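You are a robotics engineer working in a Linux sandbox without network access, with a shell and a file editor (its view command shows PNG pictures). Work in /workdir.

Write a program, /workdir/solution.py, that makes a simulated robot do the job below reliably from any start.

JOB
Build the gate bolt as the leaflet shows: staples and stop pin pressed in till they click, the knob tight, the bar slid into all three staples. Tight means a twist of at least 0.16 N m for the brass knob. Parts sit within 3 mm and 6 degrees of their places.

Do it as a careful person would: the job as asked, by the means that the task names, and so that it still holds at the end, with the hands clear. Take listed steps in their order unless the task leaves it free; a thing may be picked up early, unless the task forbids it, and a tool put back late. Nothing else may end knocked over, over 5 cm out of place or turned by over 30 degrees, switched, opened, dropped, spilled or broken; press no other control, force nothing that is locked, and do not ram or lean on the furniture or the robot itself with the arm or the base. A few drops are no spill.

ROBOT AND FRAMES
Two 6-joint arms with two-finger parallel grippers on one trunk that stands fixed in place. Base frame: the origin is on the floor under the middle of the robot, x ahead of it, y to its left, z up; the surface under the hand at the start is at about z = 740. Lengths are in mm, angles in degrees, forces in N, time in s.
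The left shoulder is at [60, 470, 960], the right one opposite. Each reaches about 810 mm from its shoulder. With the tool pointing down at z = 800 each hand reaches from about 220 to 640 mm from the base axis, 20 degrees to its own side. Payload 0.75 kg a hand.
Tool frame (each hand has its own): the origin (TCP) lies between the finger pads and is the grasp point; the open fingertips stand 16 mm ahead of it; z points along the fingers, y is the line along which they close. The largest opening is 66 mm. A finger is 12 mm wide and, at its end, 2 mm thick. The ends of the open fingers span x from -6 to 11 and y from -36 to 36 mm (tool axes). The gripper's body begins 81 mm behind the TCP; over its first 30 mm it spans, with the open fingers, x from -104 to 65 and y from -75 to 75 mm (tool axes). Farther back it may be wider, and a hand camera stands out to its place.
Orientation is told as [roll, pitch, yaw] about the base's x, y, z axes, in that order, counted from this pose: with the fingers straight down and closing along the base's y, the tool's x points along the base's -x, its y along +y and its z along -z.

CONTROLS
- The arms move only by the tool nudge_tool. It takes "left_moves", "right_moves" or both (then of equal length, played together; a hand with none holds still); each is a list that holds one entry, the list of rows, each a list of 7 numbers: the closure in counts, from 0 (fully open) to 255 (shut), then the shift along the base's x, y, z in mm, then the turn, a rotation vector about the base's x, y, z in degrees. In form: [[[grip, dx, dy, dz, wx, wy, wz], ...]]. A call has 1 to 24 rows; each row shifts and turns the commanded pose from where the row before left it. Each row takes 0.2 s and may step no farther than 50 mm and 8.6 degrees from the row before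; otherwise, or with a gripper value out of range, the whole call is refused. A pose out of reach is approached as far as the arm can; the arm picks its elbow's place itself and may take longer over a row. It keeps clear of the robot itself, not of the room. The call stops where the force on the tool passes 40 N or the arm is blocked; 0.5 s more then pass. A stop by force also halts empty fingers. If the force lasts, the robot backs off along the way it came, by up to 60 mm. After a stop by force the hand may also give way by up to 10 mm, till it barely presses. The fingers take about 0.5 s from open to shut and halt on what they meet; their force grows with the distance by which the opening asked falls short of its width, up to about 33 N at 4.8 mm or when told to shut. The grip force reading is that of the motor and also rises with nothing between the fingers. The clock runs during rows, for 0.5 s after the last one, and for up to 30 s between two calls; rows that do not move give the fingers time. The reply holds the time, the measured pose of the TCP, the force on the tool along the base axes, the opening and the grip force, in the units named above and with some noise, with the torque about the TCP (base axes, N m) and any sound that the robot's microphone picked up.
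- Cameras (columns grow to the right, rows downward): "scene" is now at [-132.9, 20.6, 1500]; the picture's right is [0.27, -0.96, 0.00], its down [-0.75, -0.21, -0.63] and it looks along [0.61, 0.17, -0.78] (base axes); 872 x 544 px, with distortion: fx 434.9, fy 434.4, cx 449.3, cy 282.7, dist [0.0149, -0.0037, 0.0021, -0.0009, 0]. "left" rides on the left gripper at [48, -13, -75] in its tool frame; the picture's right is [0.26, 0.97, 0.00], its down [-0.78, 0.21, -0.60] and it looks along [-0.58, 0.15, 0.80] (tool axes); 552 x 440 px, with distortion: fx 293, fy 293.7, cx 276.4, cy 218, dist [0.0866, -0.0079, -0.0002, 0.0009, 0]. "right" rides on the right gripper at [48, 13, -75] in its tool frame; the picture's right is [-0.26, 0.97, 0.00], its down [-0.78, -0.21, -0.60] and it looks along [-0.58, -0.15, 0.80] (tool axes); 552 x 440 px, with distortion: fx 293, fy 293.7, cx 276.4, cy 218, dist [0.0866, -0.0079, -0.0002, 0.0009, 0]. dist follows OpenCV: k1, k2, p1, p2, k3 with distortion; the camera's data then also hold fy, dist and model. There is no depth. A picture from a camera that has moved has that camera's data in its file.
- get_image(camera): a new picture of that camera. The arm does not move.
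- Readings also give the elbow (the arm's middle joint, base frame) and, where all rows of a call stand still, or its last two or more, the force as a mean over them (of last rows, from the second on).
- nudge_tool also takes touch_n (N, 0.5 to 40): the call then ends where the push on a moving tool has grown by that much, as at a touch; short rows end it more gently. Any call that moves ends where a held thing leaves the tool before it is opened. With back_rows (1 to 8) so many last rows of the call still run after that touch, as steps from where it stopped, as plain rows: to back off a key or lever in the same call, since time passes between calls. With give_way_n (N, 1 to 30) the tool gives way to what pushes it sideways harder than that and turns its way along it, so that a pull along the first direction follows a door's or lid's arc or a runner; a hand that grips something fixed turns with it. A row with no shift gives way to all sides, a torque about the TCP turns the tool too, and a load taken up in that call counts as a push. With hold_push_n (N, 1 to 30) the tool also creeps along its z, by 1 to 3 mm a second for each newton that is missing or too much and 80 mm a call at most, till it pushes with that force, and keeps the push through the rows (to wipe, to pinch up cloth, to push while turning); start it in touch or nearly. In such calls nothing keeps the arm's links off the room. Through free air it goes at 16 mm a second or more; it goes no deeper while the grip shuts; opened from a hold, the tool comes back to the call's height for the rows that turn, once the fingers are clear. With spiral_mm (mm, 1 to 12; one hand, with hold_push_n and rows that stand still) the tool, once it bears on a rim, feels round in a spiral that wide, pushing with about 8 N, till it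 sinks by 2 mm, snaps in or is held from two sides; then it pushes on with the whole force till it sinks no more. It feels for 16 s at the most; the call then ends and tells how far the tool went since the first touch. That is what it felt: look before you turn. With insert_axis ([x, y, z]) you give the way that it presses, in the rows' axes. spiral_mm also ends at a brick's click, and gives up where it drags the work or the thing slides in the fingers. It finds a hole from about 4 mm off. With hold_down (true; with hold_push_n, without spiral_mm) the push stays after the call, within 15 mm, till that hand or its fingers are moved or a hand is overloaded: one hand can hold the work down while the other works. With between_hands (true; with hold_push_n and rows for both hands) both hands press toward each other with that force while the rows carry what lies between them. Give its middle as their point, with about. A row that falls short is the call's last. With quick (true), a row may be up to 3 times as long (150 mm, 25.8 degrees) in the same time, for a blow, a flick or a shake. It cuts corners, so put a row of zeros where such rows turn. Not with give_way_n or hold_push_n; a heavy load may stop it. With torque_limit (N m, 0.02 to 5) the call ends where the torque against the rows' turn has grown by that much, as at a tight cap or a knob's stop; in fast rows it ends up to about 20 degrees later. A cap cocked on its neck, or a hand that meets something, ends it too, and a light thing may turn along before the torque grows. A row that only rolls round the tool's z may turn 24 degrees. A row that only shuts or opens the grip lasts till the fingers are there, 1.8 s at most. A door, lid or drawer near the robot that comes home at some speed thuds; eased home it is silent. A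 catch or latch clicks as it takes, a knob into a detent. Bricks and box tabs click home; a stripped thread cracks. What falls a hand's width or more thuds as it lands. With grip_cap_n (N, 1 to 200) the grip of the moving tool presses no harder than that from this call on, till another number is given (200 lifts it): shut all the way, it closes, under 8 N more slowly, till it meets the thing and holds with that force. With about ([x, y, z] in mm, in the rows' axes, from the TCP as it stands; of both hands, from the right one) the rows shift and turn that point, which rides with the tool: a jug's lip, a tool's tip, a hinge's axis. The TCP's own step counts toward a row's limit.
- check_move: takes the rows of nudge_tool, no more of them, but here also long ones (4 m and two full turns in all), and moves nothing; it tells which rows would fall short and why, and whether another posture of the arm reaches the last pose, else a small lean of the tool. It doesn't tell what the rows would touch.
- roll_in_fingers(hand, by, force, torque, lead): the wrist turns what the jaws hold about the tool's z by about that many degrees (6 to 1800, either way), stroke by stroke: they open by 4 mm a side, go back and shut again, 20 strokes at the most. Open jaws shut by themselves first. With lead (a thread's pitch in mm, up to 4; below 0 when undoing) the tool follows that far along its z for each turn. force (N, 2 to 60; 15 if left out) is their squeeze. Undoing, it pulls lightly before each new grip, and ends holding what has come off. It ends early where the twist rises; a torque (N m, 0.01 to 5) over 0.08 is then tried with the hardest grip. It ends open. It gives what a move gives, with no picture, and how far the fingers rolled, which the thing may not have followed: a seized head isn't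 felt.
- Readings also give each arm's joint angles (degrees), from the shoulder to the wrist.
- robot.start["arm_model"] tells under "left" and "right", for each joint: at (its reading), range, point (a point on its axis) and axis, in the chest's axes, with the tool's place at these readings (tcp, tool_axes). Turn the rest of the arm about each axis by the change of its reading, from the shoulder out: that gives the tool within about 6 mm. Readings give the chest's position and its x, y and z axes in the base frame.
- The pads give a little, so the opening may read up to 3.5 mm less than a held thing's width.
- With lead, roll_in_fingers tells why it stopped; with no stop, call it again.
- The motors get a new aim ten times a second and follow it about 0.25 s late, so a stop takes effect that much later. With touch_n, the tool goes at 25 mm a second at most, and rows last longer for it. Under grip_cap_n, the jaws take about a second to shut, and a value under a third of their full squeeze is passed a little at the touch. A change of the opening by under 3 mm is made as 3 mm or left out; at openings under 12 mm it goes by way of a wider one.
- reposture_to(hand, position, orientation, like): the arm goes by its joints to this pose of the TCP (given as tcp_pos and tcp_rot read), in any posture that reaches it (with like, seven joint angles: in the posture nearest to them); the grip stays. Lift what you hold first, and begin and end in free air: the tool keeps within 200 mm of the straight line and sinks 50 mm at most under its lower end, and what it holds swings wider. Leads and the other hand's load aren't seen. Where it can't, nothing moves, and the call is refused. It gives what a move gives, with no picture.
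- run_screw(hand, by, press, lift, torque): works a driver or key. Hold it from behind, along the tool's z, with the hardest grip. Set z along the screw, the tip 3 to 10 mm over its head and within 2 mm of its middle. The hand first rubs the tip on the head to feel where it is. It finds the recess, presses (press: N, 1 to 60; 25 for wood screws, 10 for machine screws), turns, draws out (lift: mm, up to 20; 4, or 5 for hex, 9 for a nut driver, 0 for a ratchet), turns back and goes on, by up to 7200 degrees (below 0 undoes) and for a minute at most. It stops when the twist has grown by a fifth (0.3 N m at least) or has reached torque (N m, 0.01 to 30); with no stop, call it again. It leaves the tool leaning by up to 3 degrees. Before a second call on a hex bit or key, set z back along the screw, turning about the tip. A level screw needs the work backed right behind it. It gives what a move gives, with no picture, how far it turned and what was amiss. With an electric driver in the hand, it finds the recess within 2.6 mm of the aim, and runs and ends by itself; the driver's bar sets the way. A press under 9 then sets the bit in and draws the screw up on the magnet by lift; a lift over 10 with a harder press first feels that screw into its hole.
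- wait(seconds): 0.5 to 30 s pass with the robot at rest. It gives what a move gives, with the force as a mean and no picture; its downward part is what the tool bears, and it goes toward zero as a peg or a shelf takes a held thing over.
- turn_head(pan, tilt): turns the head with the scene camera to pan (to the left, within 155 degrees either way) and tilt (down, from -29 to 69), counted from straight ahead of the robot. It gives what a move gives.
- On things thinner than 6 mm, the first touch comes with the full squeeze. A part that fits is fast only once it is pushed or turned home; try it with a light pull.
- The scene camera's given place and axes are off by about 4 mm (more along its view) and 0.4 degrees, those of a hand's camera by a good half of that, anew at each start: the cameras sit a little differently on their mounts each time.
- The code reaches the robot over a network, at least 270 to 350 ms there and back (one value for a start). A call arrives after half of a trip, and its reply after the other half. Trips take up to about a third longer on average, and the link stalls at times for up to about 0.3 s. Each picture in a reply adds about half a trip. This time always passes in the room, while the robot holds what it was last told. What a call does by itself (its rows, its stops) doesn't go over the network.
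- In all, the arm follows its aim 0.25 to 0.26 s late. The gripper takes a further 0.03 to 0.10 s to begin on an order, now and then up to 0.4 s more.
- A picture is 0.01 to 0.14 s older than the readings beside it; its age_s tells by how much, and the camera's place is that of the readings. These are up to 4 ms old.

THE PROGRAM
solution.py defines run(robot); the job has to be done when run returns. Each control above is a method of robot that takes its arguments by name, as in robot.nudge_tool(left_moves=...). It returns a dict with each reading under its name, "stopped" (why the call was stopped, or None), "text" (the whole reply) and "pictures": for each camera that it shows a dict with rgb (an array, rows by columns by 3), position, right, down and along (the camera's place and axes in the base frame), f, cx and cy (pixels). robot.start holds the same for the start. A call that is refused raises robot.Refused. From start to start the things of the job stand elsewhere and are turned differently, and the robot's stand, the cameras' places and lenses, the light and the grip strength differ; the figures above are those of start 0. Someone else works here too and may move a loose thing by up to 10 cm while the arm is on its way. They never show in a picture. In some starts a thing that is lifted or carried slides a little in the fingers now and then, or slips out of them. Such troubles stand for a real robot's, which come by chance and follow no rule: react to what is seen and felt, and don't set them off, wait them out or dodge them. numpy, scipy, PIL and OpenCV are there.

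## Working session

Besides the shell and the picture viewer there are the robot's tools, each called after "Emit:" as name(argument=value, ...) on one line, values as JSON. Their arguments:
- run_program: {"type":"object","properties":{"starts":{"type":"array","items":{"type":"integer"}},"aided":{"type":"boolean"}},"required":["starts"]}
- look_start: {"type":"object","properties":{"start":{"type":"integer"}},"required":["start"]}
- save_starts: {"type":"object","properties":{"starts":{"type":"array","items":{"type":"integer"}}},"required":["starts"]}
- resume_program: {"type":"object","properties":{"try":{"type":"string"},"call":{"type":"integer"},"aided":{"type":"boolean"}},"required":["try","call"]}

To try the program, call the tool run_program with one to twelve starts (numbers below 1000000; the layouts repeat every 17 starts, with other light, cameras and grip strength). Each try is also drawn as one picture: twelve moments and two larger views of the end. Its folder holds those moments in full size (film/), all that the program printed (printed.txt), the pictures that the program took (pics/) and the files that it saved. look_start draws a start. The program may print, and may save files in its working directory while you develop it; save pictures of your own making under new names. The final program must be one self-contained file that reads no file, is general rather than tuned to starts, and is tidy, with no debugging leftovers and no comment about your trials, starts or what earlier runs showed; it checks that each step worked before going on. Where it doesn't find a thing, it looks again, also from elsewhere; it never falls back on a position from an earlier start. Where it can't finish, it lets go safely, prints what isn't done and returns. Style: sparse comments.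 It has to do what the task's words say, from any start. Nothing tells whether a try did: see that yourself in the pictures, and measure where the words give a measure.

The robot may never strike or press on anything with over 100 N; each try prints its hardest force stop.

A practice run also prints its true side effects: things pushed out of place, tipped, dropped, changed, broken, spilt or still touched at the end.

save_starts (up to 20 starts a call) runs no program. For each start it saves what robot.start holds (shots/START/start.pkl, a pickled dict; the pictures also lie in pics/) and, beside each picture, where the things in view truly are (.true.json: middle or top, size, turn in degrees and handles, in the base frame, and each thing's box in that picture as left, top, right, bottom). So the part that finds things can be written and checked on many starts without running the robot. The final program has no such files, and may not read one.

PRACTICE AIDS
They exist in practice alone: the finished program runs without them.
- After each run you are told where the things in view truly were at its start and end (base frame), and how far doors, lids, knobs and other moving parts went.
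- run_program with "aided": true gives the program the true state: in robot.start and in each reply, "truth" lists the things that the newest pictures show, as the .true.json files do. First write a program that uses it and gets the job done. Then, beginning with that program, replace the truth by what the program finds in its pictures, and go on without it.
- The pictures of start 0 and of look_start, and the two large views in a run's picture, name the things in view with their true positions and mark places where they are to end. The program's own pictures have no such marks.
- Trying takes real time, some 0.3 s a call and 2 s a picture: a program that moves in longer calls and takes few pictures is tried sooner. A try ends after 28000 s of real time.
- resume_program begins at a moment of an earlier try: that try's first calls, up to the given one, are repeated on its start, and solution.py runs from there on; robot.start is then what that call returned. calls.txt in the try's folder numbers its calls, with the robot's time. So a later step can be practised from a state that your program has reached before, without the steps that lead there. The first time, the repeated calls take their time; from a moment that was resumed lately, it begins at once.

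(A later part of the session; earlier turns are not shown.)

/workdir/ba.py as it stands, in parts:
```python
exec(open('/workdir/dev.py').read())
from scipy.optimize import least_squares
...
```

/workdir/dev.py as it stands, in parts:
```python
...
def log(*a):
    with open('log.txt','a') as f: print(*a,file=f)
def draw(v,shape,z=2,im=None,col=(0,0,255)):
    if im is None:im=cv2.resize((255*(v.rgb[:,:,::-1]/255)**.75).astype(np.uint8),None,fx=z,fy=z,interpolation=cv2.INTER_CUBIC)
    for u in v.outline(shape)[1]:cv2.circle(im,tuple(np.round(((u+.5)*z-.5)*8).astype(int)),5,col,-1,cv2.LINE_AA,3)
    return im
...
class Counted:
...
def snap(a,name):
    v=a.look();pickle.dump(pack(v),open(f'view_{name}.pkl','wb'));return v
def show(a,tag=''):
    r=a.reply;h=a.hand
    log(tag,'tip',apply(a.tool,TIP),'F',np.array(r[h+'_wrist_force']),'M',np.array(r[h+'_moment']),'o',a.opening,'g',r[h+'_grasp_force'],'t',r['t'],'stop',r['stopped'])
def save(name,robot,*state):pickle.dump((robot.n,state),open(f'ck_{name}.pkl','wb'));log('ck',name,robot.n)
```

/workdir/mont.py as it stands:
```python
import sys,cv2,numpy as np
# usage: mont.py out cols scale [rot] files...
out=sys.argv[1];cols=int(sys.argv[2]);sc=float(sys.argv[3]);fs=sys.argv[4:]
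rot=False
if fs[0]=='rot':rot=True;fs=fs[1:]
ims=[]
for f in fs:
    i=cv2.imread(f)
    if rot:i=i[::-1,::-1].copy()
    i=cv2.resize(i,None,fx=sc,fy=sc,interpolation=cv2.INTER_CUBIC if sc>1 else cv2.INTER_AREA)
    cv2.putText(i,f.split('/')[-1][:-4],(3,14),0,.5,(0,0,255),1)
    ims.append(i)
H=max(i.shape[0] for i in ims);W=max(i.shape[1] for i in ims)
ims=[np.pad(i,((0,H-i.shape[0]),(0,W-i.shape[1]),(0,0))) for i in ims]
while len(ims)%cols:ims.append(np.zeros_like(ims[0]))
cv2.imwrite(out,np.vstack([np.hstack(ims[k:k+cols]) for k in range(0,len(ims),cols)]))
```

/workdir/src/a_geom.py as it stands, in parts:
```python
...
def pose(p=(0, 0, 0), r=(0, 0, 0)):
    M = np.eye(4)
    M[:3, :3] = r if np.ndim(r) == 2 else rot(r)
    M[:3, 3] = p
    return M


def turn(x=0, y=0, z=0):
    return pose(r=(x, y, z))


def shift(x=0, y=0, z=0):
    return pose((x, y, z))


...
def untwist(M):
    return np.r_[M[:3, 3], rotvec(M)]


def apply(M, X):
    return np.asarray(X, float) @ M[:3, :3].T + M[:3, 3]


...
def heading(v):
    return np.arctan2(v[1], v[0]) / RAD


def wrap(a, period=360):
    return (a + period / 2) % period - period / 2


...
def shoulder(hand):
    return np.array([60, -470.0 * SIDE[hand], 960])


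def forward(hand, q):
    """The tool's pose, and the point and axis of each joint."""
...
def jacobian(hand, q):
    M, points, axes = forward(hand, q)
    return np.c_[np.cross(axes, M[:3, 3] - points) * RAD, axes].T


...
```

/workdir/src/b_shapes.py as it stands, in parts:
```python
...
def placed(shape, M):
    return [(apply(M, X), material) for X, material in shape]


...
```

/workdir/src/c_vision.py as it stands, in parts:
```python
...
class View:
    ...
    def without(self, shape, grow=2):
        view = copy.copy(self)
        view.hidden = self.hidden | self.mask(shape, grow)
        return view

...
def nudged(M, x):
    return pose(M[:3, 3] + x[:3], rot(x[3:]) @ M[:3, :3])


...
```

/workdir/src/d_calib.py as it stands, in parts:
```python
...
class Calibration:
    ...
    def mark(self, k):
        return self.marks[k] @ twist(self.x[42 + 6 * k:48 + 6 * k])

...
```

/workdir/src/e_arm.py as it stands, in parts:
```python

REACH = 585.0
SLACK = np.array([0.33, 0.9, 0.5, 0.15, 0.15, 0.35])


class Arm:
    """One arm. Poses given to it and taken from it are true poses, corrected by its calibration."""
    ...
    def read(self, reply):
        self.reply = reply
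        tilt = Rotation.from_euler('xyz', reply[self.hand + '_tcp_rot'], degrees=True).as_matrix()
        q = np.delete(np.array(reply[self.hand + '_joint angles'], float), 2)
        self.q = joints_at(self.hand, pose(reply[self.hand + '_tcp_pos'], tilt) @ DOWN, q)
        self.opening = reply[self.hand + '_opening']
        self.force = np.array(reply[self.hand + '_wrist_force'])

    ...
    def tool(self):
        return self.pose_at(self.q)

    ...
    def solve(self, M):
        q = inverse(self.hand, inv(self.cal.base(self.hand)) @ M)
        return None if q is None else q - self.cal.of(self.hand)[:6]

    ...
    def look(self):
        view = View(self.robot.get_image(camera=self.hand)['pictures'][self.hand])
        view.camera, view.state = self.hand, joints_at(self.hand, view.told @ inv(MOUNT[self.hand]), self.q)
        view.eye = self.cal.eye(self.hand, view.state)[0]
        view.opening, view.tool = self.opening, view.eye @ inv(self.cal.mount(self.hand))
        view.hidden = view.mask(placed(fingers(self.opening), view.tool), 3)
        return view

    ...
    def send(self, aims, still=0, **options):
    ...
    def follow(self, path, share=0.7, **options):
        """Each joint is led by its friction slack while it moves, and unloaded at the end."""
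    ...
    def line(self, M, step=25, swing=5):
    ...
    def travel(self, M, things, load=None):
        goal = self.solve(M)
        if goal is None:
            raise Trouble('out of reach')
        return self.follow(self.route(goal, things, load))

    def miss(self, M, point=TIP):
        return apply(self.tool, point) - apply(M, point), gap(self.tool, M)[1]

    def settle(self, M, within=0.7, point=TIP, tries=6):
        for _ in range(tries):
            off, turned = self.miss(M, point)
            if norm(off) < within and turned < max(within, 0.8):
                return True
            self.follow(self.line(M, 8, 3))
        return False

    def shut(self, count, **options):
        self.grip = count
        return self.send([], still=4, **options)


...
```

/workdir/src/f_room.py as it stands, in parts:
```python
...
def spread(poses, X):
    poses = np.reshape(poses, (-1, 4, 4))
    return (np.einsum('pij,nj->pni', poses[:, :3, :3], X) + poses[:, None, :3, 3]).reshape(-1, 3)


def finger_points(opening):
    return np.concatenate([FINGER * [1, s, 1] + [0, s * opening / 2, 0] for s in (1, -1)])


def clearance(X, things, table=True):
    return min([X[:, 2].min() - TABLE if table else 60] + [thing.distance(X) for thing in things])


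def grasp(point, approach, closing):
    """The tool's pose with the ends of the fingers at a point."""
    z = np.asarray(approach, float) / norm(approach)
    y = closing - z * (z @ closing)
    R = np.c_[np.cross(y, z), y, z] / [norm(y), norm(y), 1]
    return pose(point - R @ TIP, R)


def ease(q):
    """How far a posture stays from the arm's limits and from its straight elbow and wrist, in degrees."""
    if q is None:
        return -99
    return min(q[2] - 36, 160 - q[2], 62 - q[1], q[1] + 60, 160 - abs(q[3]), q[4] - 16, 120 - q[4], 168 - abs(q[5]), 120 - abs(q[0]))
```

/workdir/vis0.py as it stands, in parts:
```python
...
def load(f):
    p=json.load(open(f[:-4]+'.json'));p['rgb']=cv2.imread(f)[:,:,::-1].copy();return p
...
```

```bash
cd /workdir; cat runs/012_start0/log.txt | cut -c1-330 | grep -v '^left\|^right\|^chest\|^head\|^t:'
```

```text
travel tip [446.59 201.37 758.18] F [ 0.6 -0.9  0.1] M [-0.04  0.03  0.02] o 65.9 g 0.0 t 128.4 stop None
settle tip [447.02 201.96 761.83] F [-1.1  0.2 -1.7] M [ 0.01 -0.14 -0.1 ] o 0.0 g 24.3 t 132.1 stop None
settle tip [452.84 199.75 764.85] F [ 4.7 -4.2 -2.7] M [0.   0.1  0.04] o 0.0 g 24.4 t 133.8 stop None
settle tip [449.48 201.71 765.89] F [-0.8  0.8 -0.9] M [ 0.08  0.   -0.02] o 0.0 g 24.7 t 135.4 stop None
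settle tip [450.72 200.15 765.78] F [-1.2  1.2 -0.6] M [ 0.08 -0.01 -0.04] o 0.0 g 24.6 t 137.1 stop None
touch 2 tip [452.18 198.92 765.84] F [ 0.5 -0.1 -0.4] M [ 0.01 -0.1   0.01] o 0.0 g 24.5 t 138.5 stop stopped in row 3 (left hand): the force on the tool changed by as much as was asked; the commanded pose now lies on the row's line, as far along as the tool got
stopped in row 3 (left hand): the force on the tool changed by as much as was asked; the commanded pose now lies on the row's line, as far along as the tool got
still tip [451.95 199.01 765.86] F [-1.3  1.1  0.5] M [-0.01 -0.08 -0.01] o 0.0 g 24.6 t 140.1 stop None
push3 tip [452.72 198.41 765.74] F [-0.8  1.2  1. ] M [ 0.09  0.05 -0.03] o 0.0 g 24.5 t 141.8 stop None
push3 tip [453.44 197.9  764.81] F [-0.7  0.7  3.7] M [ 0.11  0.09 -0.03] o 0.0 g 24.8 t 143.4 stop None
push3 tip [453.57 197.93 761.81] F [-1.5 -0.4  2.8] M [0.09 0.06 0.  ] o 0.0 g 24.5 t 145.1 stop None
push3 tip [453.25 198.07 758.81] F [-0.5  0.8  2.6] M [ 0.11  0.06 -0.05] o 0.0 g 24.4 t 146.8 stop None
push3 tip [453.47 198.   755.81] F [-2.  1.  3.] M [ 0.02  0.06 -0.02] o 0.0 g 24.8 t 148.4 stop None
push3 tip [453.31 198.09 752.61] F [-1.7  0.9  3.1] M [ 0.09  0.1  -0.04] o 0.0 g 24.8 t 150.1 stop None
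back5 tip [451.62 199.11 752.66] F [-0.1  0.9 -0.8] M [-0.04 -0.07 -0.05] o 0.0 g 24.5 t 151.7 stop None
back5 tip [449.62 200.35 752.81] F [ 2.6 -0.9 -4. ] M [-0.08 -0.07  0.  ] o 0.0 g 24.7 t 153.3 stop None
back5 tip [448.41 200.83 754.34] F [ 4.6 -3.7 -5.6] M [-0.01 -0.11 -0.03] o 0.0 g 24.3 t 155.0 stop None
back5 tip [447.93 201.3  759.06] F [ 2.5 -1.7 -4.6] M [-0.04 -0.1  -0.02] o 0.0 g 24.5 t 156.7 stop None
back5 tip [447.75 201.47 763.77] F [ 1.4 -0.3 -5.2] M [-0.01 -0.08 -0.03] o 0.0 g 24.7 t 158.3 stop None
back5 tip [447.64 201.65 768.56] F [ 2.  -0.3 -6.2] M [ 0.02 -0.09 -0.05] o 0.0 g 24.7 t 160.0 stop None
settle tip [450.08 200.51 765.28] F [-5.8  3.4  0. ] M [ 0.07 -0.02  0.03] o 0.0 g 24.4 t 166.6 stop None
touch 5 tip [454.61 197.26 739.97] F [-0.2  0.8  1.9] M [-0.03  0.02 -0.01] o 0.0 g 24.2 t 169.2 stop stopped in row 8 (left hand): the force on the tool changed by as much as was asked; the commanded pose now lies on the row's line, as far along as the tool got
stopped in row 8 (left hand): the force on the tool changed by as much as was asked; the commanded pose now lies on the row's line, as far along as the tool got
still tip [454.51 197.26 740.07] F [ 0.3 -0.4  0.2] M [-0.01  0.1  -0.02] o 0.0 g 24.8 t 170.9 stop None
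push3 tip [454.74 197.18 739.95] F [-1.9  0.2  4.2] M [ 0.06  0.2  -0.03] o 0.0 g 23.9 t 172.5 stop None
push3 tip [454.84 197.18 739.95] F [-4.4  3.   9.4] M [ 0.09  0.3  -0.01] o 0.0 g 24.4 t 174.2 stop None
push3 tip [454.87 197.19 739.84] F [-6.4  4.6 13. ] M [ 0.13  0.35 -0.05] o 0.0 g 24.8 t 175.9 stop None
push3 tip [454.97 197.19 739.84] F [-8.9  7.1 17. ] M [ 0.15  0.44 -0.05] o 0.0 g 24.7 t 177.5 stop None
push3 tip [455.07 197.2  739.74] F [-10.3   8.2  22. ] M [ 0.17  0.54 -0.04] o 0.0 g 24.3 t 179.2 stop None
push3 tip [455.07 197.2  739.74] F [-11.6   9.1  25.6] M [ 0.13  0.56 -0.02] o 0.0 g 24.3 t 180.8 stop None
back5 tip [455.07 197.2  739.74] F [-9.5  7.  19.7] M [ 0.02  0.26 -0.08] o 0.0 g 23.8 t 182.5 stop None
back5 tip [454.97 197.19 739.84] F [-6.1  4.4 13.3] M [ 0.02  0.14 -0.09] o 0.0 g 24.6 t 184.2 stop None
back5 tip [454.84 197.18 739.95] F [1.  0.6 5.3] M [ 0.    0.15 -0.07] o 0.0 g 24.6 t 185.8 stop None
back5 tip [454.3  197.49 740.06] F [ 0.9 -0.4 -1.6] M [-0.09 -0.03 -0.05] o 0.0 g 24.0 t 187.5 stop None
back5 tip [452.2  198.94 740.  ] F [ 2.7 -1.7 -4. ] M [-0.03 -0.07 -0.04] o 0.0 g 24.8 t 189.2 stop None
back5 tip [451.39 199.61 743.52] F [ 4.8 -2.8 -5.3] M [-0.04 -0.06 -0.05] o 0.0 g 24.5 t 190.8 stop None
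settle tip [449.88 201.06 765.39] F [ 5.  -2.4 -1.8] M [0.06 0.12 0.02] o 0.0 g 24.6 t 201.2 stop None
settle tip [449.95 200.41 744.88] F [ 2.1 -0.2 -1. ] M [ 0.09  0.03 -0.07] o 0.0 g 24.4 t 205.1 stop None
hold 5 tip [452.34 198.6  739.73] F [-5.5  4.8  8.4] M [-0.03  0.01 -0.05] o 0.0 g 24.4 t 208.9 stop None
still tip [452.44 198.6  739.73] F [-5.3  5.   9. ] M [-0.05  0.03 -0.07] o 0.0 g 24.3 t 210.6 stop None
back5 tip [452.34 198.6  739.73] F [0.2 0.8 3.3] M [-0.01 -0.01 -0.06] o 0.0 g 24.2 t 212.2 stop None
back5 tip [450.11 199.83 739.58] F [ 3.1 -1.8 -1.4] M [-0.05 -0.07 -0.05] o 0.0 g 23.9 t 213.9 stop None
back5 tip [448.35 200.85 740.02] F [ 3.2 -2.8 -4.5] M [ 0.01 -0.06 -0.06] o 0.0 g 24.6 t 215.6 stop None
settle tip [449.89 200.28 765.29] F [-6.6  5.3  1. ] M [-0.09 -0.01 -0.06] o 0.0 g 24.4 t 221.1 stop None
settle tip [450.13 200.01 745.06] F [-2.6  3.5 -0.2] M [-0.05  0.01 -0.07] o 0.0 g 24.5 t 223.2 stop None
hold 15 tip [451.81 199.1  739.5 ] F [-10.5   8.2  16.4] M [-0.04  0.14 -0.1 ] o 0.0 g 24.6 t 227.0 stop None
still tip [451.81 199.1  739.5 ] F [-10.    7.7  17.1] M [-0.01  0.14 -0.08] o 0.0 g 24.8 t 228.7 stop None
back5 tip [451.71 199.1  739.6 ] F [-6.7  5.8 10.5] M [-0.06  0.08 -0.1 ] o 0.0 g 24.6 t 230.3 stop None
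back5 tip [451.58 199.08 739.72] F [-2.5  2.9  3.3] M [-0.07 -0.03 -0.05] o 0.0 g 24.6 t 232.0 stop None
back5 tip [449.88 200.13 739.66] F [ 0.1 -0.5 -3.4] M [-0.02 -0.05 -0.1 ] o 0.0 g 24.8 t 233.7 stop None
settle tip [449.82 200.39 764.77] F [ 6.2 -4.3 -2.2] M [ 0.08  0.07 -0.06] o 0.0 g 25.0 t 242.6 stop None
settle tip [449.62 199.52 745.22] F [-2.9  2.4 -0.6] M [-0.04 -0.05  0.07] o 0.0 g 24.8 t 253.0 stop None
hold 30 tip [451.4  200.87 739.73] F [ 0.8 -1.7  5. ] M [-0.08  0.03 -0.05] o 0.6 g 1.8 t 255.3 stop stopped in row 7 (left hand): the force on the tool passed its limit at 40 N (the readings are from after the stop); the commanded pose is now the measured one
stops so far: 1, the hardest at 40 N
stopped in row 7 (left hand): the force on the tool passed its limit at 40 N (the readings are from after the stop); the commanded pose is now the measured one
still tip [451.34 200.68 739.71] F [ 6.9 -4.4 -0.9] M [0.05 0.13 0.11] o 0.3 g 1.3 t 256.9 stop None
back5 tip [450.31 201.54 739.64] F [ 7.3 -4.8 -4.2] M [-0.06 -0.09  0.05] o 0.0 g 0.1 t 258.6 stop None
back5 tip [449.61 201.9  743.56] F [ 8.2 -5.5 -5.4] M [-0.05 -0.06  0.05] o 0.0 g 0.1 t 260.2 stop None
back5 tip [448.97 202.36 748.37] F [ 6.2 -5.4 -6.3] M [-0.07 -0.1   0.07] o 0.0 g 0.1 t 261.9 stop None
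settle tip [450.08 199.46 764.57] F [-4.6  3.4  1.1] M [-0.08 -0.06  0.1 ] o 0.0 g 0.1 t 268.9 stop None
```

```bash
cd /workdir
cat > solution.py <<'E'
import sys;sys.path.insert(0,'/workdir')
from dev import *
def run(robot):
    n,cal,aims,truth=pickle.load(open('/workdir/runs/011_start0/ck0.pkl','rb'));robot=Counted(robot,n)
    a=Arm(robot,'left',cal);things=[t for t in map(from_truth,truth) if t]
    P=grasp([450,200,750],-EZ,EY)
    a.travel(shift(z=15)@P,things);a.shut(255);a.settle(P)
    a.follow(a.line(shift(z=-14)@P,3),touch_n=5);show(a,'touch')
    K=np.array([43,265,227,10,37,10.4])
    def tau():
        r=a.reply;W=np.r_[np.array(r['left_mean force'])/1000,np.array(r['left_moment'])*RAD];return -(jacobian('left',a.q).T@W)/RAD
    q0=a.q.copy()
    def push(F,M=(0,0,0)):
        t=jacobian('left',q0).T@np.r_[np.array(F)/1000,np.array(M)*RAD]/RAD
        t+=jacobian('left',q0)[3:].T@np.cross(a.tool[:3,:3]@TIP,F)/1000
        aim=q0+t/K/RAD
        a.send([a.aim+(aim-a.aim)*s for s in(.33,.66,1)],still=6);log(F,M,'want',t,'got',tau(),'gap',a.aim-a.q,'dq',a.q-q0);show(a)
    for F,M in(((0,0,0),(0,0,0)),((0,0,-10),(0,0,0)),((0,0,-20),(0,0,0)),((6,0,-20),(0,0,0)),((0,6,-20),(0,0,0)),((-6,0,-20),(0,0,0)),((0,-6,-20),(0,0,0)),((0,0,-30),(0,0,0)),((0,0,0),(0,0,0))):push(F,M)
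    a.follow(a.line(shift(z=50)@P));a.shut(30)
    B=cal.mark(0);best=None
    for flip in(1,-1):
        for tilt in(0,10,-10,20,-20):
            G=B@grasp([-73,0,1],rot([0,tilt,0])@-EZ,EY*flip);e=ease(a.solve(G))-abs(tilt)/3;log(flip,tilt,a.solve(G))
            if best is None or e>best[0]:best=e,G
    G=best[1];a.travel(shift(z=40)@G,things);a.settle(shift(z=12)@G,1.5);show(a,'above');a.settle(G,.8);show(a,'at');log(a.miss(G))
    a.shut(255);show(a,'shut');snap(a,'pegs');save('pegs',robot,cal)
    goal=pose([515,150,768],(0,0,-100));G1=goal@inv(B)@a.tool
    path=a.line(G1,6,1.5)
    for k in range(0,len(path),3):
        a.send(path[k:k+3],still=2);show(a,'drag');log('   gap',a.aim-a.q,'tau',tau(),'board',untwist(inv(goal)@a.tool@inv(G)@B))
    snap(a,'dragged')
    a.send([a.q],still=2);a.shut(30);show(a,'open');a.follow(a.line(shift(z=50)@a.tool));snap(a,'after');log([t for t in robot.truth if 'board' in t['name']])
E
```

```text
(no output)
```

Emit:
resume_program(try="011_start0", call=49, aided=true)

```text
start 0: the program crashed; ended at 192 s after 30 calls; force stops 0; side effects: none; picture: runs/013_start0/film.png
truly, at the start (base frame, mm): oak show board middle [558.0, 98.0, 758.0], turned -86.0 degrees; back plate middle [403.0, 539.0, 753.0], turned 66.0 degrees; keeper plate middle [351.0, 354.0, 757.0], turned 44.0 degrees; slide bar middle [515.0, 417.0, 754.0], turned -168.0 degrees; guide staple middle [357.0, 183.0, 747.0], turned 163.0 degrees; guide staple middle [573.0, -258.0, 747.0], turned 4.0 degrees; guide staple middle [314.0, 8.0, 747.0], turned -56.0 degrees; brass knob middle [302.0, -158.0, 753.0], turned -145.0 degrees; stop pin middle [343.0, -347.0, 748.0], turned -60.0 degrees; staple rack middle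 [370.0, -180.0, 752.0], turned -90.0 degrees; plate rest middle [381.0, 389.0, 747.0], turned -72.0 degrees
truly, at the end (base frame, mm): oak show board middle [544.0, 108.0, 758.0], turned -82.0 degrees; back plate middle [403.0, 539.0, 753.0], turned 66.0 degrees; keeper plate middle [351.0, 354.0, 757.0], turned 44.0 degrees; slide bar middle [515.0, 417.0, 754.0], turned -168.0 degrees; guide staple middle [357.0, 183.0, 747.0], turned 163.0 degrees; guide staple middle [573.0, -258.0, 747.0], turned 4.0 degrees; guide staple middle [314.0, 8.0, 747.0], turned -56.0 degrees; brass knob middle [302.0, -158.0, 753.0], turned -145.0 degrees; stop pin middle [343.0, -347.0, 748.0], turned -60.0 degrees; leaflet middle [770.0, 124.0, 873.0], turned -96.0 degrees; plate rest middle [381.0, 389.0, 747.0], turned -72.0 degrees; staple rack middle [370.0, -180.0, 752.0], turned -90.0 degrees
Traceback (most recent call last):
  File "solution.py", line 30, in run
    a.send(path[k:k+3],still=2);show(a,'drag');log('   gap',a.aim-a.q,'tau',tau(),'board',untwist(inv(goal)@a.tool@inv(G)@B))
                                                                            ~~~^^
  File "solution.py", line 11, in tau
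    r=a.reply;W=np.r_[np.array(r['left_mean force'])/1000,np.array(r['left_moment'])*RAD];return -(jacobian('left',a.q).T@W)/RAD
                               ~^^^^^^^^^^^^^^^^^^^
KeyError: 'left_mean force'
```

```bash
cd /workdir; cat runs/013_start0/log.txt | cut -c1-230
```

```text
touch tip [448.32 200.3  739.48] F [ 1.  -0.4  0.4] M [-0.06  0.03 -0.07] o 0.0 g 24.2 t 143.3 stop stopped in row 7 (left hand): the force on the tool changed by as much as was asked; the commanded pose now lies on the row's line
(0, 0, 0) (0, 0, 0) want [0. 0. 0. 0. 0. 0.] got [0.05 0.34 0.5  0.02 0.21 0.05] gap [-0.06  0.02 -0.04  0.18  0.05 -0.08] dq [ 0.06 -0.02  0.04 -0.18 -0.05  0.08]
 tip [448.34 200.35 739.46] F [ 1.4 -0.4  0.3] M [-0.04  0.07 -0.05] o 0.0 g 24.5 t 145.9 stop None
(0, 0, -10) (0, 0, 0) want [ 0.    4.74  2.31  0.02 -0.01  0.  ] got [0.17 5.79 4.74 0.03 1.19 0.02] gap [-0.04  1.09  0.43  0.28  0.25 -0.03] dq [ 0.04 -0.06  0.16 -0.15 -0.26  0.04]
 tip [448.48 200.33 739.36] F [ 5.8 -3.1  9.3] M [ 0.01  0.27 -0.02] o 0.0 g 24.4 t 148.6 stop None
(0, 0, -20) (0, 0, 0) want [ 0.    9.48  4.62  0.05 -0.01  0.  ] got [ 0.23  7.61  3.52  0.08 -0.04 -0.04] gap [ 0.03  2.1   1.03  0.23  0.2  -0.05] dq [-0.03 -0.05  0.14  0.03 -0.22  0.05]
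 tip [448.46 200.38 739.38] F [-1.   0.4 17.4] M [-0.08 -0.08  0.04] o 0.0 g 24.4 t 151.2 stop None
(6, 0, -20) (0, 0, 0) want [-1.64  8.4   2.64 -0.55 -1.05  0.  ] got [-3.6   8.06  1.91 -1.59 -1.58 -0.22] gap [-2.59  1.88  0.47 -1.87 -1.28 -0.13] dq [ 0.41 -0.07  0.19 -1.26 -0.35  0.14]
 tip [448.68 200.49 739.24] F [-10.1  -1.9  20.9] M [-0.06  0.6   0.23] o 0.0 g 24.0 t 153.9 stop None
(0, 6, -20) (0, 0, 0) want [-2.32 10.24  6.04 -0.76  0.76 -0.02] got [-4.73  9.08  6.74 -1.98  1.79 -0.37] gap [-3.6   2.39  1.18 -1.95  1.29 -0.19] dq [ 0.5  -0.17  0.35 -2.38 -0.11  0.07]
 tip [448.86 203.45 739.56] F [  0.2 -12.   15.3] M [-0.44  0.14  0.36] o 0.0 g 24.8 t 156.6 stop None
(-6, 0, -20) (0, 0, 0) want [ 1.64 10.55  6.6   0.65  1.02  0.  ] got [3.95 9.18 6.99 1.54 1.97 0.05] gap [ 2.9   2.41  1.47  1.69  0.87 -0.25] dq [-0.72 -0.13  0.2   2.04  0.71  0.26]
 tip [445.44 202.03 739.97] F [11.2  2.5 15.2] M [ 0.   -0.47 -0.05] o 0.0 g 24.7 t 159.2 stop None
(0, -6, -20) (0, 0, 0) want [ 2.32  8.7   3.2   0.85 -0.79  0.03] got [ 5.53  9.22  3.08  2.19 -1.17  0.1 ] gap [ 3.98  2.29 -0.02  2.27 -0.94 -0.09] dq [-0.89 -0.41  0.83  2.59 -0.28  0.24]
 tip [445.72 201.73 739.77] F [ 3.6 11.9 22.2] M [ 0.57  0.06 -0.1 ] o 0.0 g 24.8 t 161.9 stop None
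(0, 0, -30) (0, 0, 0) want [ 0.   14.21  6.93  0.05 -0.02  0.  ] got [ 0.28 12.53  5.66 -0.02 -0.23 -0.09] gap [ 0.09  3.43  1.02  0.1   0.08 -0.28] dq [-0.09 -0.36  0.73  0.2  -0.11  0.28]
 tip [445.62 202.31 739.52] F [-0.6  1.6 26.4] M [-0.17  0.    0.09] o 0.0 g 24.1 t 164.5 stop None
(0, 0, 0) (0, 0, 0) want [0. 0. 0. 0. 0. 0.] got [ 0.09 -0.76 -2.4   0.03 -1.45 -0.02] gap [-0.04  0.28 -0.33  0.01 -0.32 -0.24] dq [ 0.04 -0.28  0.33 -0.01  0.32  0.24]
 tip [446.1  201.39 740.51] F [-5.3  3.2  0.9] M [0.1  0.04 0.02] o 0.0 g 24.3 t 167.2 stop None
1 0 [ 32.51  59.08  45.96  -2.08  74.44 -55.05]
1 10 [ 35.4   69.5   25.84  -9.85  90.43 -51.87]
1 -10 [ 29.38  53.49  57.63   7.27  63.22 -61.93]
1 20 None
1 -20 [ 26.11  50.18  66.14  19.07  54.9  -72.24]
-1 0 [ 31.94  57.82  48.47  -2.08  73.19 124.39]
-1 10 [ 34.88  66.7   31.23  -9.91  87.79 127.98]
-1 -10 [ 28.78  52.72  59.4    7.41  62.32 117.27]
-1 20 None
-1 -20 [ 25.49  49.77  67.47  19.38  54.24 106.73]
above tip [553.62 171.44 781.62] F [ 7.3 -4.5 -0.9] M [0.03 0.09 0.07] o 57.9 g 0.0 t 180.6 stop None
at tip [553.5  172.58 769.01] F [-7.4  3.1 -0.9] M [-0.01 -0.05  0.07] o 58.2 g 0.1 t 185.8 stop None
(array([-0.1 ,  0.69, -0.01]), np.float64(0.2233119476481523))
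shut tip [553.69 172.78 769.02] F [11.  -5.   2.6] M [0.13 0.38 0.03] o 43.5 g 33.0 t 187.6 stop None
ck pegs 77
drag tip [545.94 178.99 768.94] F [ 16.4 -11.4  -0.2] M [-0.01  0.16  0.19] o 43.2 g 31.8 t 190.1 stop None
   gap [-0.7  -0.47  0.85 -0.31  0.23 -0.51] tau [-0.59  3.44  6.1  -0.75  3.67 -0.21] board [37.95 38.22  0.38  0.23 -0.32 10.08]
drag tip [539.74 199.26 768.76] F [-6.8  3.6  0.4] M [-0.1  -0.1  -0.04] o 0.0 g 25.9 t 192.1 stop stopped in row 4 (left hand): the held thing left the tool; the commanded pose is now the measured one
```

```bash
cd /workdir
cat >> dev.py <<'E'
def tru(robot,name):
    return [(t['centre'],t['yaw'],t['tilt'],t['foot_top_z']) for t in robot.truth if name in t['name']]
def film(a,name,shapes=()):
    v=snap(a,name);im=draw(v,[],2)
    for s in shapes:im=draw(v,s,2,im)
    cv2.imwrite(f'f_{name}.png',im);return v
E
cat > solution.py <<'E'
import sys;sys.path.insert(0,'/workdir')
from dev import *
def best(a,cands):
    return max(cands,key=lambda c:min(ease(a.solve(c[0])),25)-c[1])[0]
def run(robot):
    n,cal,aims,truth=pickle.load(open('/workdir/runs/011_start0/ck0.pkl','rb'));robot=Counted(robot,n)
    a=Arm(robot,'left',cal);things=[t for t in map(from_truth,truth) if t];T={t.name:t for t in things}
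    B=cal.mark(0);a.grip=170
    def see_board(B):
        v=a.look();f=max((fit([v],BOARD,B,[30,30,.5,.2,.2,15],WIDE,nudged(B,np.r_[np.random.normal(size=2)*8*(j>0),0,0,0,np.random.normal()*5*(j>0)])) for j in range(8)),key=lambda f:f.score)
        log('board',f.score,f.pose[:3,3],heading(f.pose[:,0]),tru(robot,'board'));return f.pose
    for peg,to in(((53,-19),(490,95)),((-73,-19),(500,215))):
        p=apply(B,[*peg,2.5]);rad=p-shoulder('left');rad[2]=0;rad/=norm(rad);tan=np.cross(EZ,rad)
        G=best(a,[(grasp(p,rot(-tan*t)@-EZ,tan*s),t/2) for s in(1,-1) for t in(0,10,20,30)]);log(G[:3,2],a.solve(G))
        a.travel(shift(z=40)@G,things);a.settle(shift(z=12)@G,1.5);a.settle(G,.8);show(a,'at');log(a.miss(G))
        a.shut(255);show(a,'shut');snap(a,'peg')
        G1=shift(*(np.array(to)-p[:2]))@G
        a.follow(a.line(G1,5));show(a,'pulled');log(a.miss(G1))
        a.shut(170);show(a,'open');a.follow(a.line(shift(z=90)@a.tool))
        r=(p-B[:3,3])[:2];d=np.array(to)-p[:2];log('r',r,'d',d);B0=B
        B=see_board(shift(*d*.8)@B);log('moved',B[:2,3]-B0[:2,3],heading(B[:,0])-heading(B0[:,0]))
    T['oak show board'].pose=B;save('dragged',robot,cal,things)
    # keeper
    K=T['keeper plate'];top=lambda M:best(a,[(M@grasp([0,0,1],rot(ax*t)@-EZ,ax*s),abs(t)/2) for ax in (EY,) for s in(1,-1) for t in(0,10,-10,20,-20)])
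    a.grip=0;a.travel(shift(z=70)@top(K.pose),things);v=a.look()
    f=max((fit([v],KEEPER,K.pose@turn(z=d),[8,8,1,1,1,10]) for d in(0,90)),key=lambda f:f.score);K.pose=f.pose;log('keeper',f.score,K.pose[:3,3],tru(robot,'keeper'))
    cands=[]
    for ax in(EX,EY):
        for s in(1,-1):
            for t in(0,8,-8,15,-15):
                for fl in(0,180):
                    g=grasp([0,0,1],rot(ax*t)@-EZ,ax*s);goal=B@shift(102)@turn(z=fl)
                    cands.append((min(ease(a.solve(K.pose@g)),ease(a.solve(goal@g)),25)-abs(t)/2+min(clearance(spread(K.pose@g,finger_points(66)),[T['plate rest']]),3)*3,g,goal))
    e,g,goal=max(cands,key=lambda c:c[0]);log(e,g)
    G=K.pose@g;a.travel(shift(z=40)@G,things);a.settle(shift(z=12)@G,1.5);a.settle(G,.8);show(a,'at');log(a.miss(G))
    H=inv(a.tool)@K.pose;a.shut(255);show(a,'shut');a.follow(a.line(shift(z=50)@a.tool));show(a,'lifted')
    v=film(a,'k1',[placed(KEEPER,a.tool@H)]);f=fit([v],KEEPER,a.tool@H,[3,3,3,5,5,5]);log('inhand',f.score,untwist(inv(a.tool@H)@f.pose));H=inv(a.tool)@f.pose
    a.travel(shift(z=30)@goal@inv(H),[t for t in things if t is not K]);a.settle(shift(z=22)@goal@inv(H),1.5)
    v=film(a,'k2',[placed(KEEPER,a.tool@H),placed(BOARD,B)]);f=fit([v.without(placed(KEEPER,a.tool@H))],BOARD,B,[3,3,1,.3,.3,1]);log('board',f.score,untwist(inv(B)@f.pose));goal=f.pose@inv(B)@goal;B=f.pose
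    f=fit([v],KEEPER,a.tool@H,[1,1,1,2,2,2]);log('inhand',f.score,untwist(inv(a.tool@H)@f.pose));H=inv(a.tool)@f.pose
    a.settle(shift(z=11)@goal@inv(H),.6);log('hover',untwist(inv(goal)@a.tool@H))
    for z in(8,5,2,0,-1):a.follow(a.line(shift(z=z)@goal@inv(H),3));log(z,untwist(inv(goal)@a.tool@H));show(a)
    film(a,'k3',[placed(KEEPER,goal),placed(BOARD,B)])
    a.shut(10);a.follow(a.line(shift(z=70)@a.tool));film(a,'k4',[placed(KEEPER,goal),placed(BOARD,B)]);log(tru(robot,'keeper'),tru(robot,'board'))
    K.pose=goal;T['oak show board'].pose=B;save('keeper',robot,cal,things)
E
```

```text
(no output)
```

Emit:
resume_program(try="011_start0", call=49, aided=true)

```text
start 0: the program ran to its end; ended at 241 s after 62 calls; force stops 0; side effects: none; picture: runs/014_start0/film.png
truly, at the start (base frame, mm): oak show board middle [558.0, 98.0, 758.0], turned -86.0 degrees; back plate middle [403.0, 539.0, 753.0], turned 66.0 degrees; keeper plate middle [351.0, 354.0, 757.0], turned 44.0 degrees; slide bar middle [515.0, 417.0, 754.0], turned -168.0 degrees; guide staple middle [357.0, 183.0, 747.0], turned 163.0 degrees; guide staple middle [573.0, -258.0, 747.0], turned 4.0 degrees; guide staple middle [314.0, 8.0, 747.0], turned -56.0 degrees; brass knob middle [302.0, -158.0, 753.0], turned -145.0 degrees; stop pin middle [343.0, -347.0, 748.0], turned -60.0 degrees; staple rack middle [370.0, -180.0, 752.0], turned -90.0 degrees; plate rest middle [381.0, 389.0, 747.0], turned -72.0 degrees
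truly, at the end (base frame, mm): oak show board middle [514.0, 141.0, 758.0], turned -97.0 degrees; back plate middle [403.0, 539.0, 753.0], turned 66.0 degrees; keeper plate middle [502.0, 39.0, 770.0], turned -97.0 degrees; slide bar middle [515.0, 417.0, 754.0], turned -168.0 degrees; guide staple middle [357.0, 183.0, 747.0], turned 163.0 degrees; guide staple middle [573.0, -258.0, 747.0], turned 4.0 degrees; guide staple middle [314.0, 8.0, 747.0], turned -56.0 degrees; brass knob middle [302.0, -158.0, 753.0], turned -145.0 degrees; stop pin middle [343.0, -347.0, 748.0], turned -60.0 degrees; staple rack middle [370.0, -180.0, 752.0], turned -90.0 degrees; leaflet middle [770.0, 124.0, 873.0], turned -96.0 degrees; plate rest middle [382.0, 389.0, 747.0], turned -72.0 degrees
```

```bash
cd /workdir; cat runs/014_start0/log.txt | cut -c1-230; python mont.py v/a.png 2 0.7 runs/014_start0/f_k*.png
```

```text
[ 0.38 -0.33 -0.87] [42.38 51.83 65.74 -2.03 31.9  -0.98]
at tip [544.36  44.69 770.95] F [ 4.1 -4.4  0.5] M [ 0.04  0.03 -0.01] o 21.8 g 0.0 t 135.6 stop None
(array([-0.19, -0.1 ,  0.43]), np.float64(0.14656836784333926))
shut tip [544.68  45.13 770.84] F [ 2.1 -3.   0.6] M [0.02 0.1  0.02] o 5.4 g 32.9 t 137.4 stop None
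pulled tip [489.72  91.62 770.99] F [ 5. -6.  0.] M [ 0.05 -0.1  -0.01] o 5.4 g 33.0 t 142.4 stop None
(array([-0.28, -3.38,  0.47]), np.float64(0.38751552345634005))
open tip [489.69  93.3  770.63] F [ 4.4 -4.3 -2.7] M [-0.07 -0.05  0.02] o 22.4 g 0.2 t 144.3 stop None
r [-14.78 -54.33] d [-54.55  50.21]
board 0.9257976412773132 [515.09 141.43 767.98] -96.68008712019389 [([514.0, 141.0, 758.0], -97.0, 0, [740.0, 777.0])]
moved [-44.25  42.32] -11.182990358755305
[ 0.15 -0.09 -0.98] [30.81 38.31 87.25 -2.07 43.92 -0.98]
at tip [503.75 217.42 769.54] F [-1.4  1.1  0.1] M [-0.11 -0.04 -0.01] o 22.4 g 0.0 t 167.4 stop None
(array([-0.95,  1.27, -0.92]), np.float64(0.3466755528651062))
shut tip [503.05 217.52 769.65] F [-7.   2.7 -0.1] M [-0.11 -0.07 -0.02] o 5.4 g 33.2 t 169.2 stop None
pulled tip [503.1  217.48 769.64] F [ 8.1 -4.5  0.4] M [0.12 0.14 0.12] o 5.4 g 32.6 t 171.4 stop None
(array([ 3.1 ,  2.48, -0.82]), np.float64(0.3826574176615263))
open tip [502.96 216.57 769.46] F [ 7.3 -3.8 -2.1] M [0.09 0.12 0.01] o 22.4 g 0.1 t 173.3 stop None
r [-10.38  74.72] d [-4.71 -1.15]
board 0.9100955724716187 [514.71 141.54 767.9 ] -96.68429158747219 [([514.0, 141.0, 758.0], -97.0, 0, [740.0, 777.0])]
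moved [-0.37  0.1 ] -0.004204467278299262
ck dragged 77
keeper 0.770344614982605 [351.11 354.12 754.06] [([351.0, 354.0, 757.0], 44.0, 0, [754.0, 759.0])]
1.099206171784985 [[-0.    1.    0.    0.  ]
 [ 0.97  0.    0.26 -7.57]
 [ 0.26  0.   -0.97 15.74]
 [ 0.    0.    0.    1.  ]]
at tip [352.72 354.   754.93] F [ 3.6 -1.9 -1.7] M [-0.02  0.11  0.  ] o 65.9 g 0.1 t 197.6 stop None
(array([ 1.61, -0.12, -0.13]), np.float64(0.3064766501083806))
shut tip [352.52 354.   755.43] F [ 1.5 -2.3 -0.5] M [0.02 0.01 0.04] o 51.2 g 32.9 t 199.4 stop None
lifted tip [350.29 354.11 805.04] F [-1.9 -0.5 -3.6] M [ 0.04 -0.02 -0.04] o 51.2 g 33.4 t 201.3 stop None
inhand 0.6579621434211731 [ 0.6  -0.08 -0.59 -0.2  -0.24  0.09]
board 0.8221571445465088 [-0.19  0.22 -0.03  0.05  0.03  0.02]
inhand 0.8527228832244873 [ 0.61  0.41 -2.98 -1.98  0.36 -0.08]
hover [ 0.82  0.44 12.75  0.17 -0.13 -0.01]
8 [-0.38 -0.14  8.47  0.28 -0.12  0.03]
 tip [501.31  41.15 780.68] F [-7.6  8.9 -0.8] M [-0.09  0.01 -0.08] o 51.2 g 32.6 t 227.5 stop None
5 [ 0.17  0.08  6.44 -0.11 -0.03 -0.36]
 tip [501.49  40.59 778.67] F [-3.5  4.8  0.4] M [0.08 0.09 0.05] o 51.2 g 32.1 t 229.4 stop None
2 [ 0.27  0.76  6.06  0.28 -0.11  0.23]
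 tip [502.13  40.4  778.28] F [-9.2 10.3  2.4] M [-0.08  0.01 -0.04] o 51.2 g 32.6 t 231.2 stop None
0 [ 0.33  0.97  5.66  0.28 -0.02  0.15]
 tip [502.33  40.31 777.87] F [-8.5  8.8  8.6] M [0.22 0.   0.01] o 51.2 g 32.2 t 233.3 stop None
-1 [ 0.64  1.52 -1.62  0.19 -0.21 -0.18]
 tip [502.86  39.96 770.6 ] F [-5.5  6.1  4.7] M [0.21 0.17 0.01] o 51.2 g 33.6 t 235.4 stop None
[([502.0, 39.0, 770.0], -97.0, 0, [768.0, 773.0])] [([514.0, 141.0, 758.0], -97.0, 0, [740.0, 777.0])]
ck keeper 111
```

View /workdir/v/a.png

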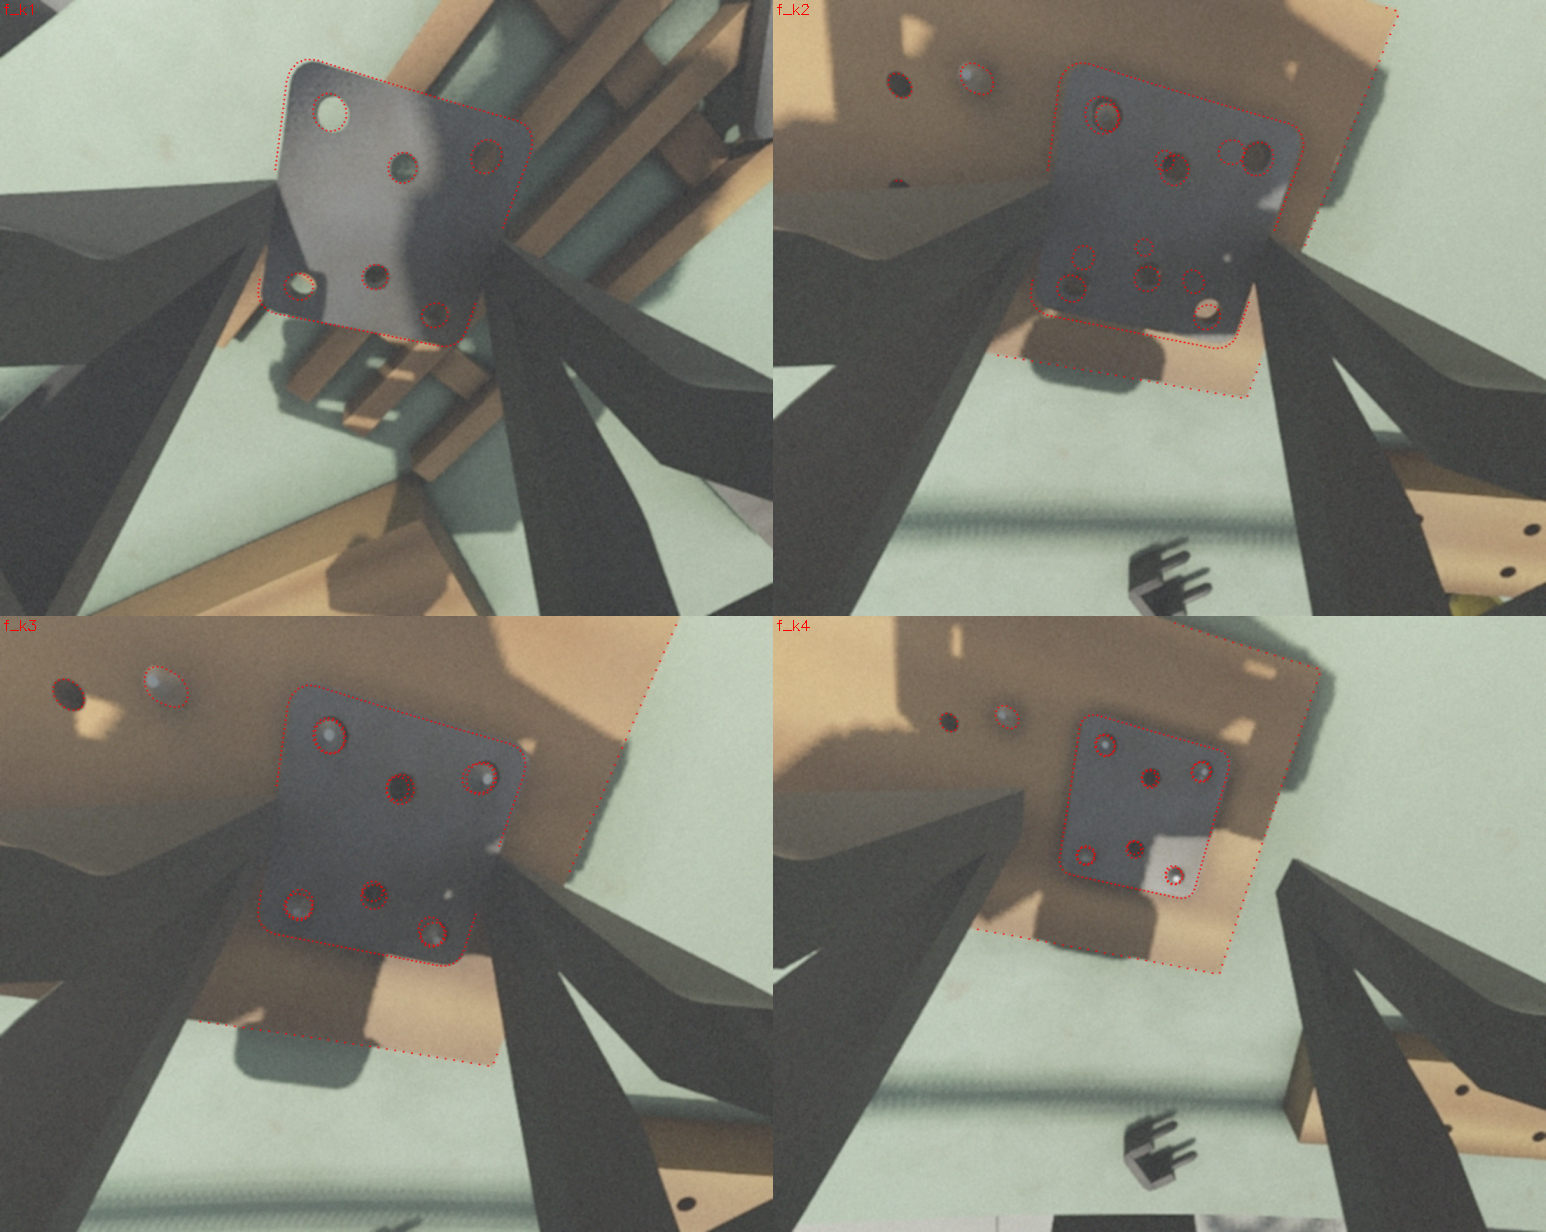

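```bash
cd /workdir
python - <<'E'
s=open('/workdir/src/e_arm.py').read()
s=s.replace("REACH = 585.0\n","REACH = 585.0\nSTIFFNESS = np.array([80, 220, 260, 55, 75, 30]) * RAD\n")
s=s.replace('''    def shut(self''','''    def lean(self, force, q=None):
        """The joint offsets that make the ends of the fingers push with a force."""
        M, points, axes = forward(self.hand, self.q if q is None else q)
        return np.cross(axes, apply(M, TIP) - points) @ force / 1000 / STIFFNESS

    def shut(self''')
open('/workdir/src/e_arm.py','w').write(s)
open('/workdir/dev.py','a').write('''
def best(a,cands):
    return max(cands,key=lambda c:min(ease(a.solve(c[0])),25)-c[1])[0]
def sound(a):
    t=[l for l in a.reply['text'].split('\\n') if not l.startswith(('left','right','chest','head','t:'))]
    if t:log('   TEXT',t)
def load(robot,path):
    n,state=pickle.load(open('/workdir/runs/'+path+'.pkl','rb'));return (Counted(robot,n),*state)
def resume_arm(robot,h,cal):
    a=Arm(robot,h,cal);a.grip=int(np.clip(255*(1-a.opening/65.9),0,255)) if robot.start[h+'_grasp_force']<10 else 255;return a
''')
E
cat > solution.py <<'E'
import sys;sys.path.insert(0,'/workdir')
from dev import *
def run(robot):
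    robot,cal,things=load(robot,'014_start0/ck_keeper')
    a=resume_arm(robot,'left',cal);T={t.name:t for t in things};B=T['oak show board'].pose
    S=[t for t in things if t.name=='guide staple' and t.pose[1,3]>100][0];others=[t for t in things if t is not S]
    a.grip=0;a.travel(best(a,[(grasp(S.centre+[0,0,50],-EZ,rot([0,0,y])@EX),0) for y in range(0,360,30)]),things);v=a.look()
    f=max((fit([v],STAPLE,S.pose@turn(x=d),[8,8,.5,.5,.5,10]) for d in(0,180)),key=lambda f:f.score);S.pose=f.pose;log('staple',f.score,S.pose[:3])
    G=best(a,[(grasp(apply(S.pose,[0,0,8])-[0,0,3],-EZ,S.pose[:3,1]*s),0) for s in(1,-1)])
    a.grip=60;a.travel(shift(z=30)@G,others);a.settle(shift(z=14)@G,1.5);a.settle(G,1);H=inv(a.tool)@S.pose;a.shut(255);show(a,'shut');a.follow(a.line(shift(z=30)@a.tool))
    goal=pose([350,100,747],(0,0,wrap(90-heading(S.pose[:,2]))))@pose(r=S.pose[:3,:3]);G=goal@inv(H);log(a.solve(G))
    a.travel(shift(z=25)@G,others);a.settle(shift(z=6)@G,1.5);a.settle(shift(z=.5)@G,1);S.pose=a.tool@H;a.shut(60);a.follow(a.line(shift(z=30)@a.tool));S.pose[2,3]=747
    u=-S.pose[:3,2];A=40*RAD;z=-EZ*np.cos(A)+u*np.sin(A);tilted=lambda:grasp(apply(S.pose,[0,0,9]),z,np.cross(z,EZ))
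    G=tilted();log(G[:3],a.solve(G))
    a.travel(shift(z=25)@G@shift(z=-25),others);v=a.look();f=fit([v],STAPLE,S.pose,[4,4,.3,.3,.3,5]);log('staple',f.score,untwist(inv(S.pose)@f.pose));S.pose=f.pose;film(a,'s0',[placed(STAPLE,S.pose)])
    u=-S.pose[:3,2];z=-EZ*np.cos(A)+u*np.sin(A);G=tilted()
    a.settle(shift(z=12)@G,1.5);a.settle(G,.7);show(a,'at');log(a.miss(G));H=inv(a.tool)@S.pose;a.shut(255);show(a,'shut');log(untwist(inv(H)@inv(a.tool)@S.pose));a.follow(a.line(shift(z=60)@a.tool))
    v=film(a,'s1',[placed(STAPLE,a.tool@H)]);f=fit([v],STAPLE,a.tool@H,[1,1,1,2,2,2],FINE);log('inhand',f.score,untwist(inv(a.tool@H)@f.pose))
    goal=max((B@shift(102,0,5)@turn(z=d) for d in(0,180)),key=lambda g:ease(a.solve(g@inv(H))));log(a.solve(goal@inv(H)))
    a.travel(shift(z=45)@goal@inv(H),others,apply(H,S.skin));a.settle(shift(z=26)@goal@inv(H),1.5)
    v=film(a,'s2',[placed(STAPLE,a.tool@H),placed(BOARD,B)]);sh=[BOARD[0]]+BOARD[1:6]+BOARD[8:12]+placed(KEEPER,shift(102))
    f=fit([v.without(placed(STAPLE,a.tool@H))],sh,B,[2,2,.5,.1,.1,.5],FINE);log('board',f.score,untwist(inv(B)@f.pose))
    f=fit([v],STAPLE,a.tool@H,[1,1,1,2,2,2],FINE);log('inhand',f.score,untwist(inv(a.tool@H)@f.pose))
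    save('hover',robot,cal,things,H,goal)
    a.settle(shift(z=18)@goal@inv(H),.6);log('hover',untwist(inv(goal)@a.tool@H));film(a,'s3',[placed(STAPLE,a.tool@H)])
    for z in(15,12,9,6,4,3):a.follow(a.line(shift(z=z)@goal@inv(H),3));log(z,untwist(inv(goal)@a.tool@H));show(a);sound(a)
    film(a,'s4',[placed(STAPLE,a.tool@H)])
    a.shut(90);a.follow(a.line(shift(z=25)@a.tool@shift(z=-15)));v=film(a,'s5',[placed(STAPLE,goal)]);log(tru(robot,'staple'),tru(robot,'board'))
    f=fit([v],STAPLE,shift(z=4)@goal,[.5,.5,4,1,3,1]);log('stands',f.score,untwist(inv(goal)@f.pose))
    S.pose=f.pose;top=apply(f.pose,[0,0,18.2]);rad=top-shoulder('left');rad[2]=0;tan=np.cross(EZ,rad/norm(rad))
    G=best(a,[(grasp(top,rot(-tan*t)@-EZ,tan*s),t/2) for s in(1,-1) for t in(0,10,20,30)]);log(G[:3,2],a.solve(G))
    a.grip=255;a.travel(shift(z=25)@G,things);a.settle(shift(z=4)@G,.8);save('press',robot,cal,things,G)
    for F in(6,10,14,18,22,26,30):
        a.send([a.aim+(a.q+a.lean(-EZ*F)-a.aim)*s for s in(.5,1)],still=4);show(a,f'press {F}');sound(a)
    a.send([a.q],still=2);a.follow(a.line(shift(z=50)@a.tool));a.shut(0);film(a,'s6',[placed(STAPLE,goal)]);log(tru(robot,'staple'),tru(robot,'board'))
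    S.pose=goal;save('staple',robot,cal,things)
E
```

```text
(no output)
```

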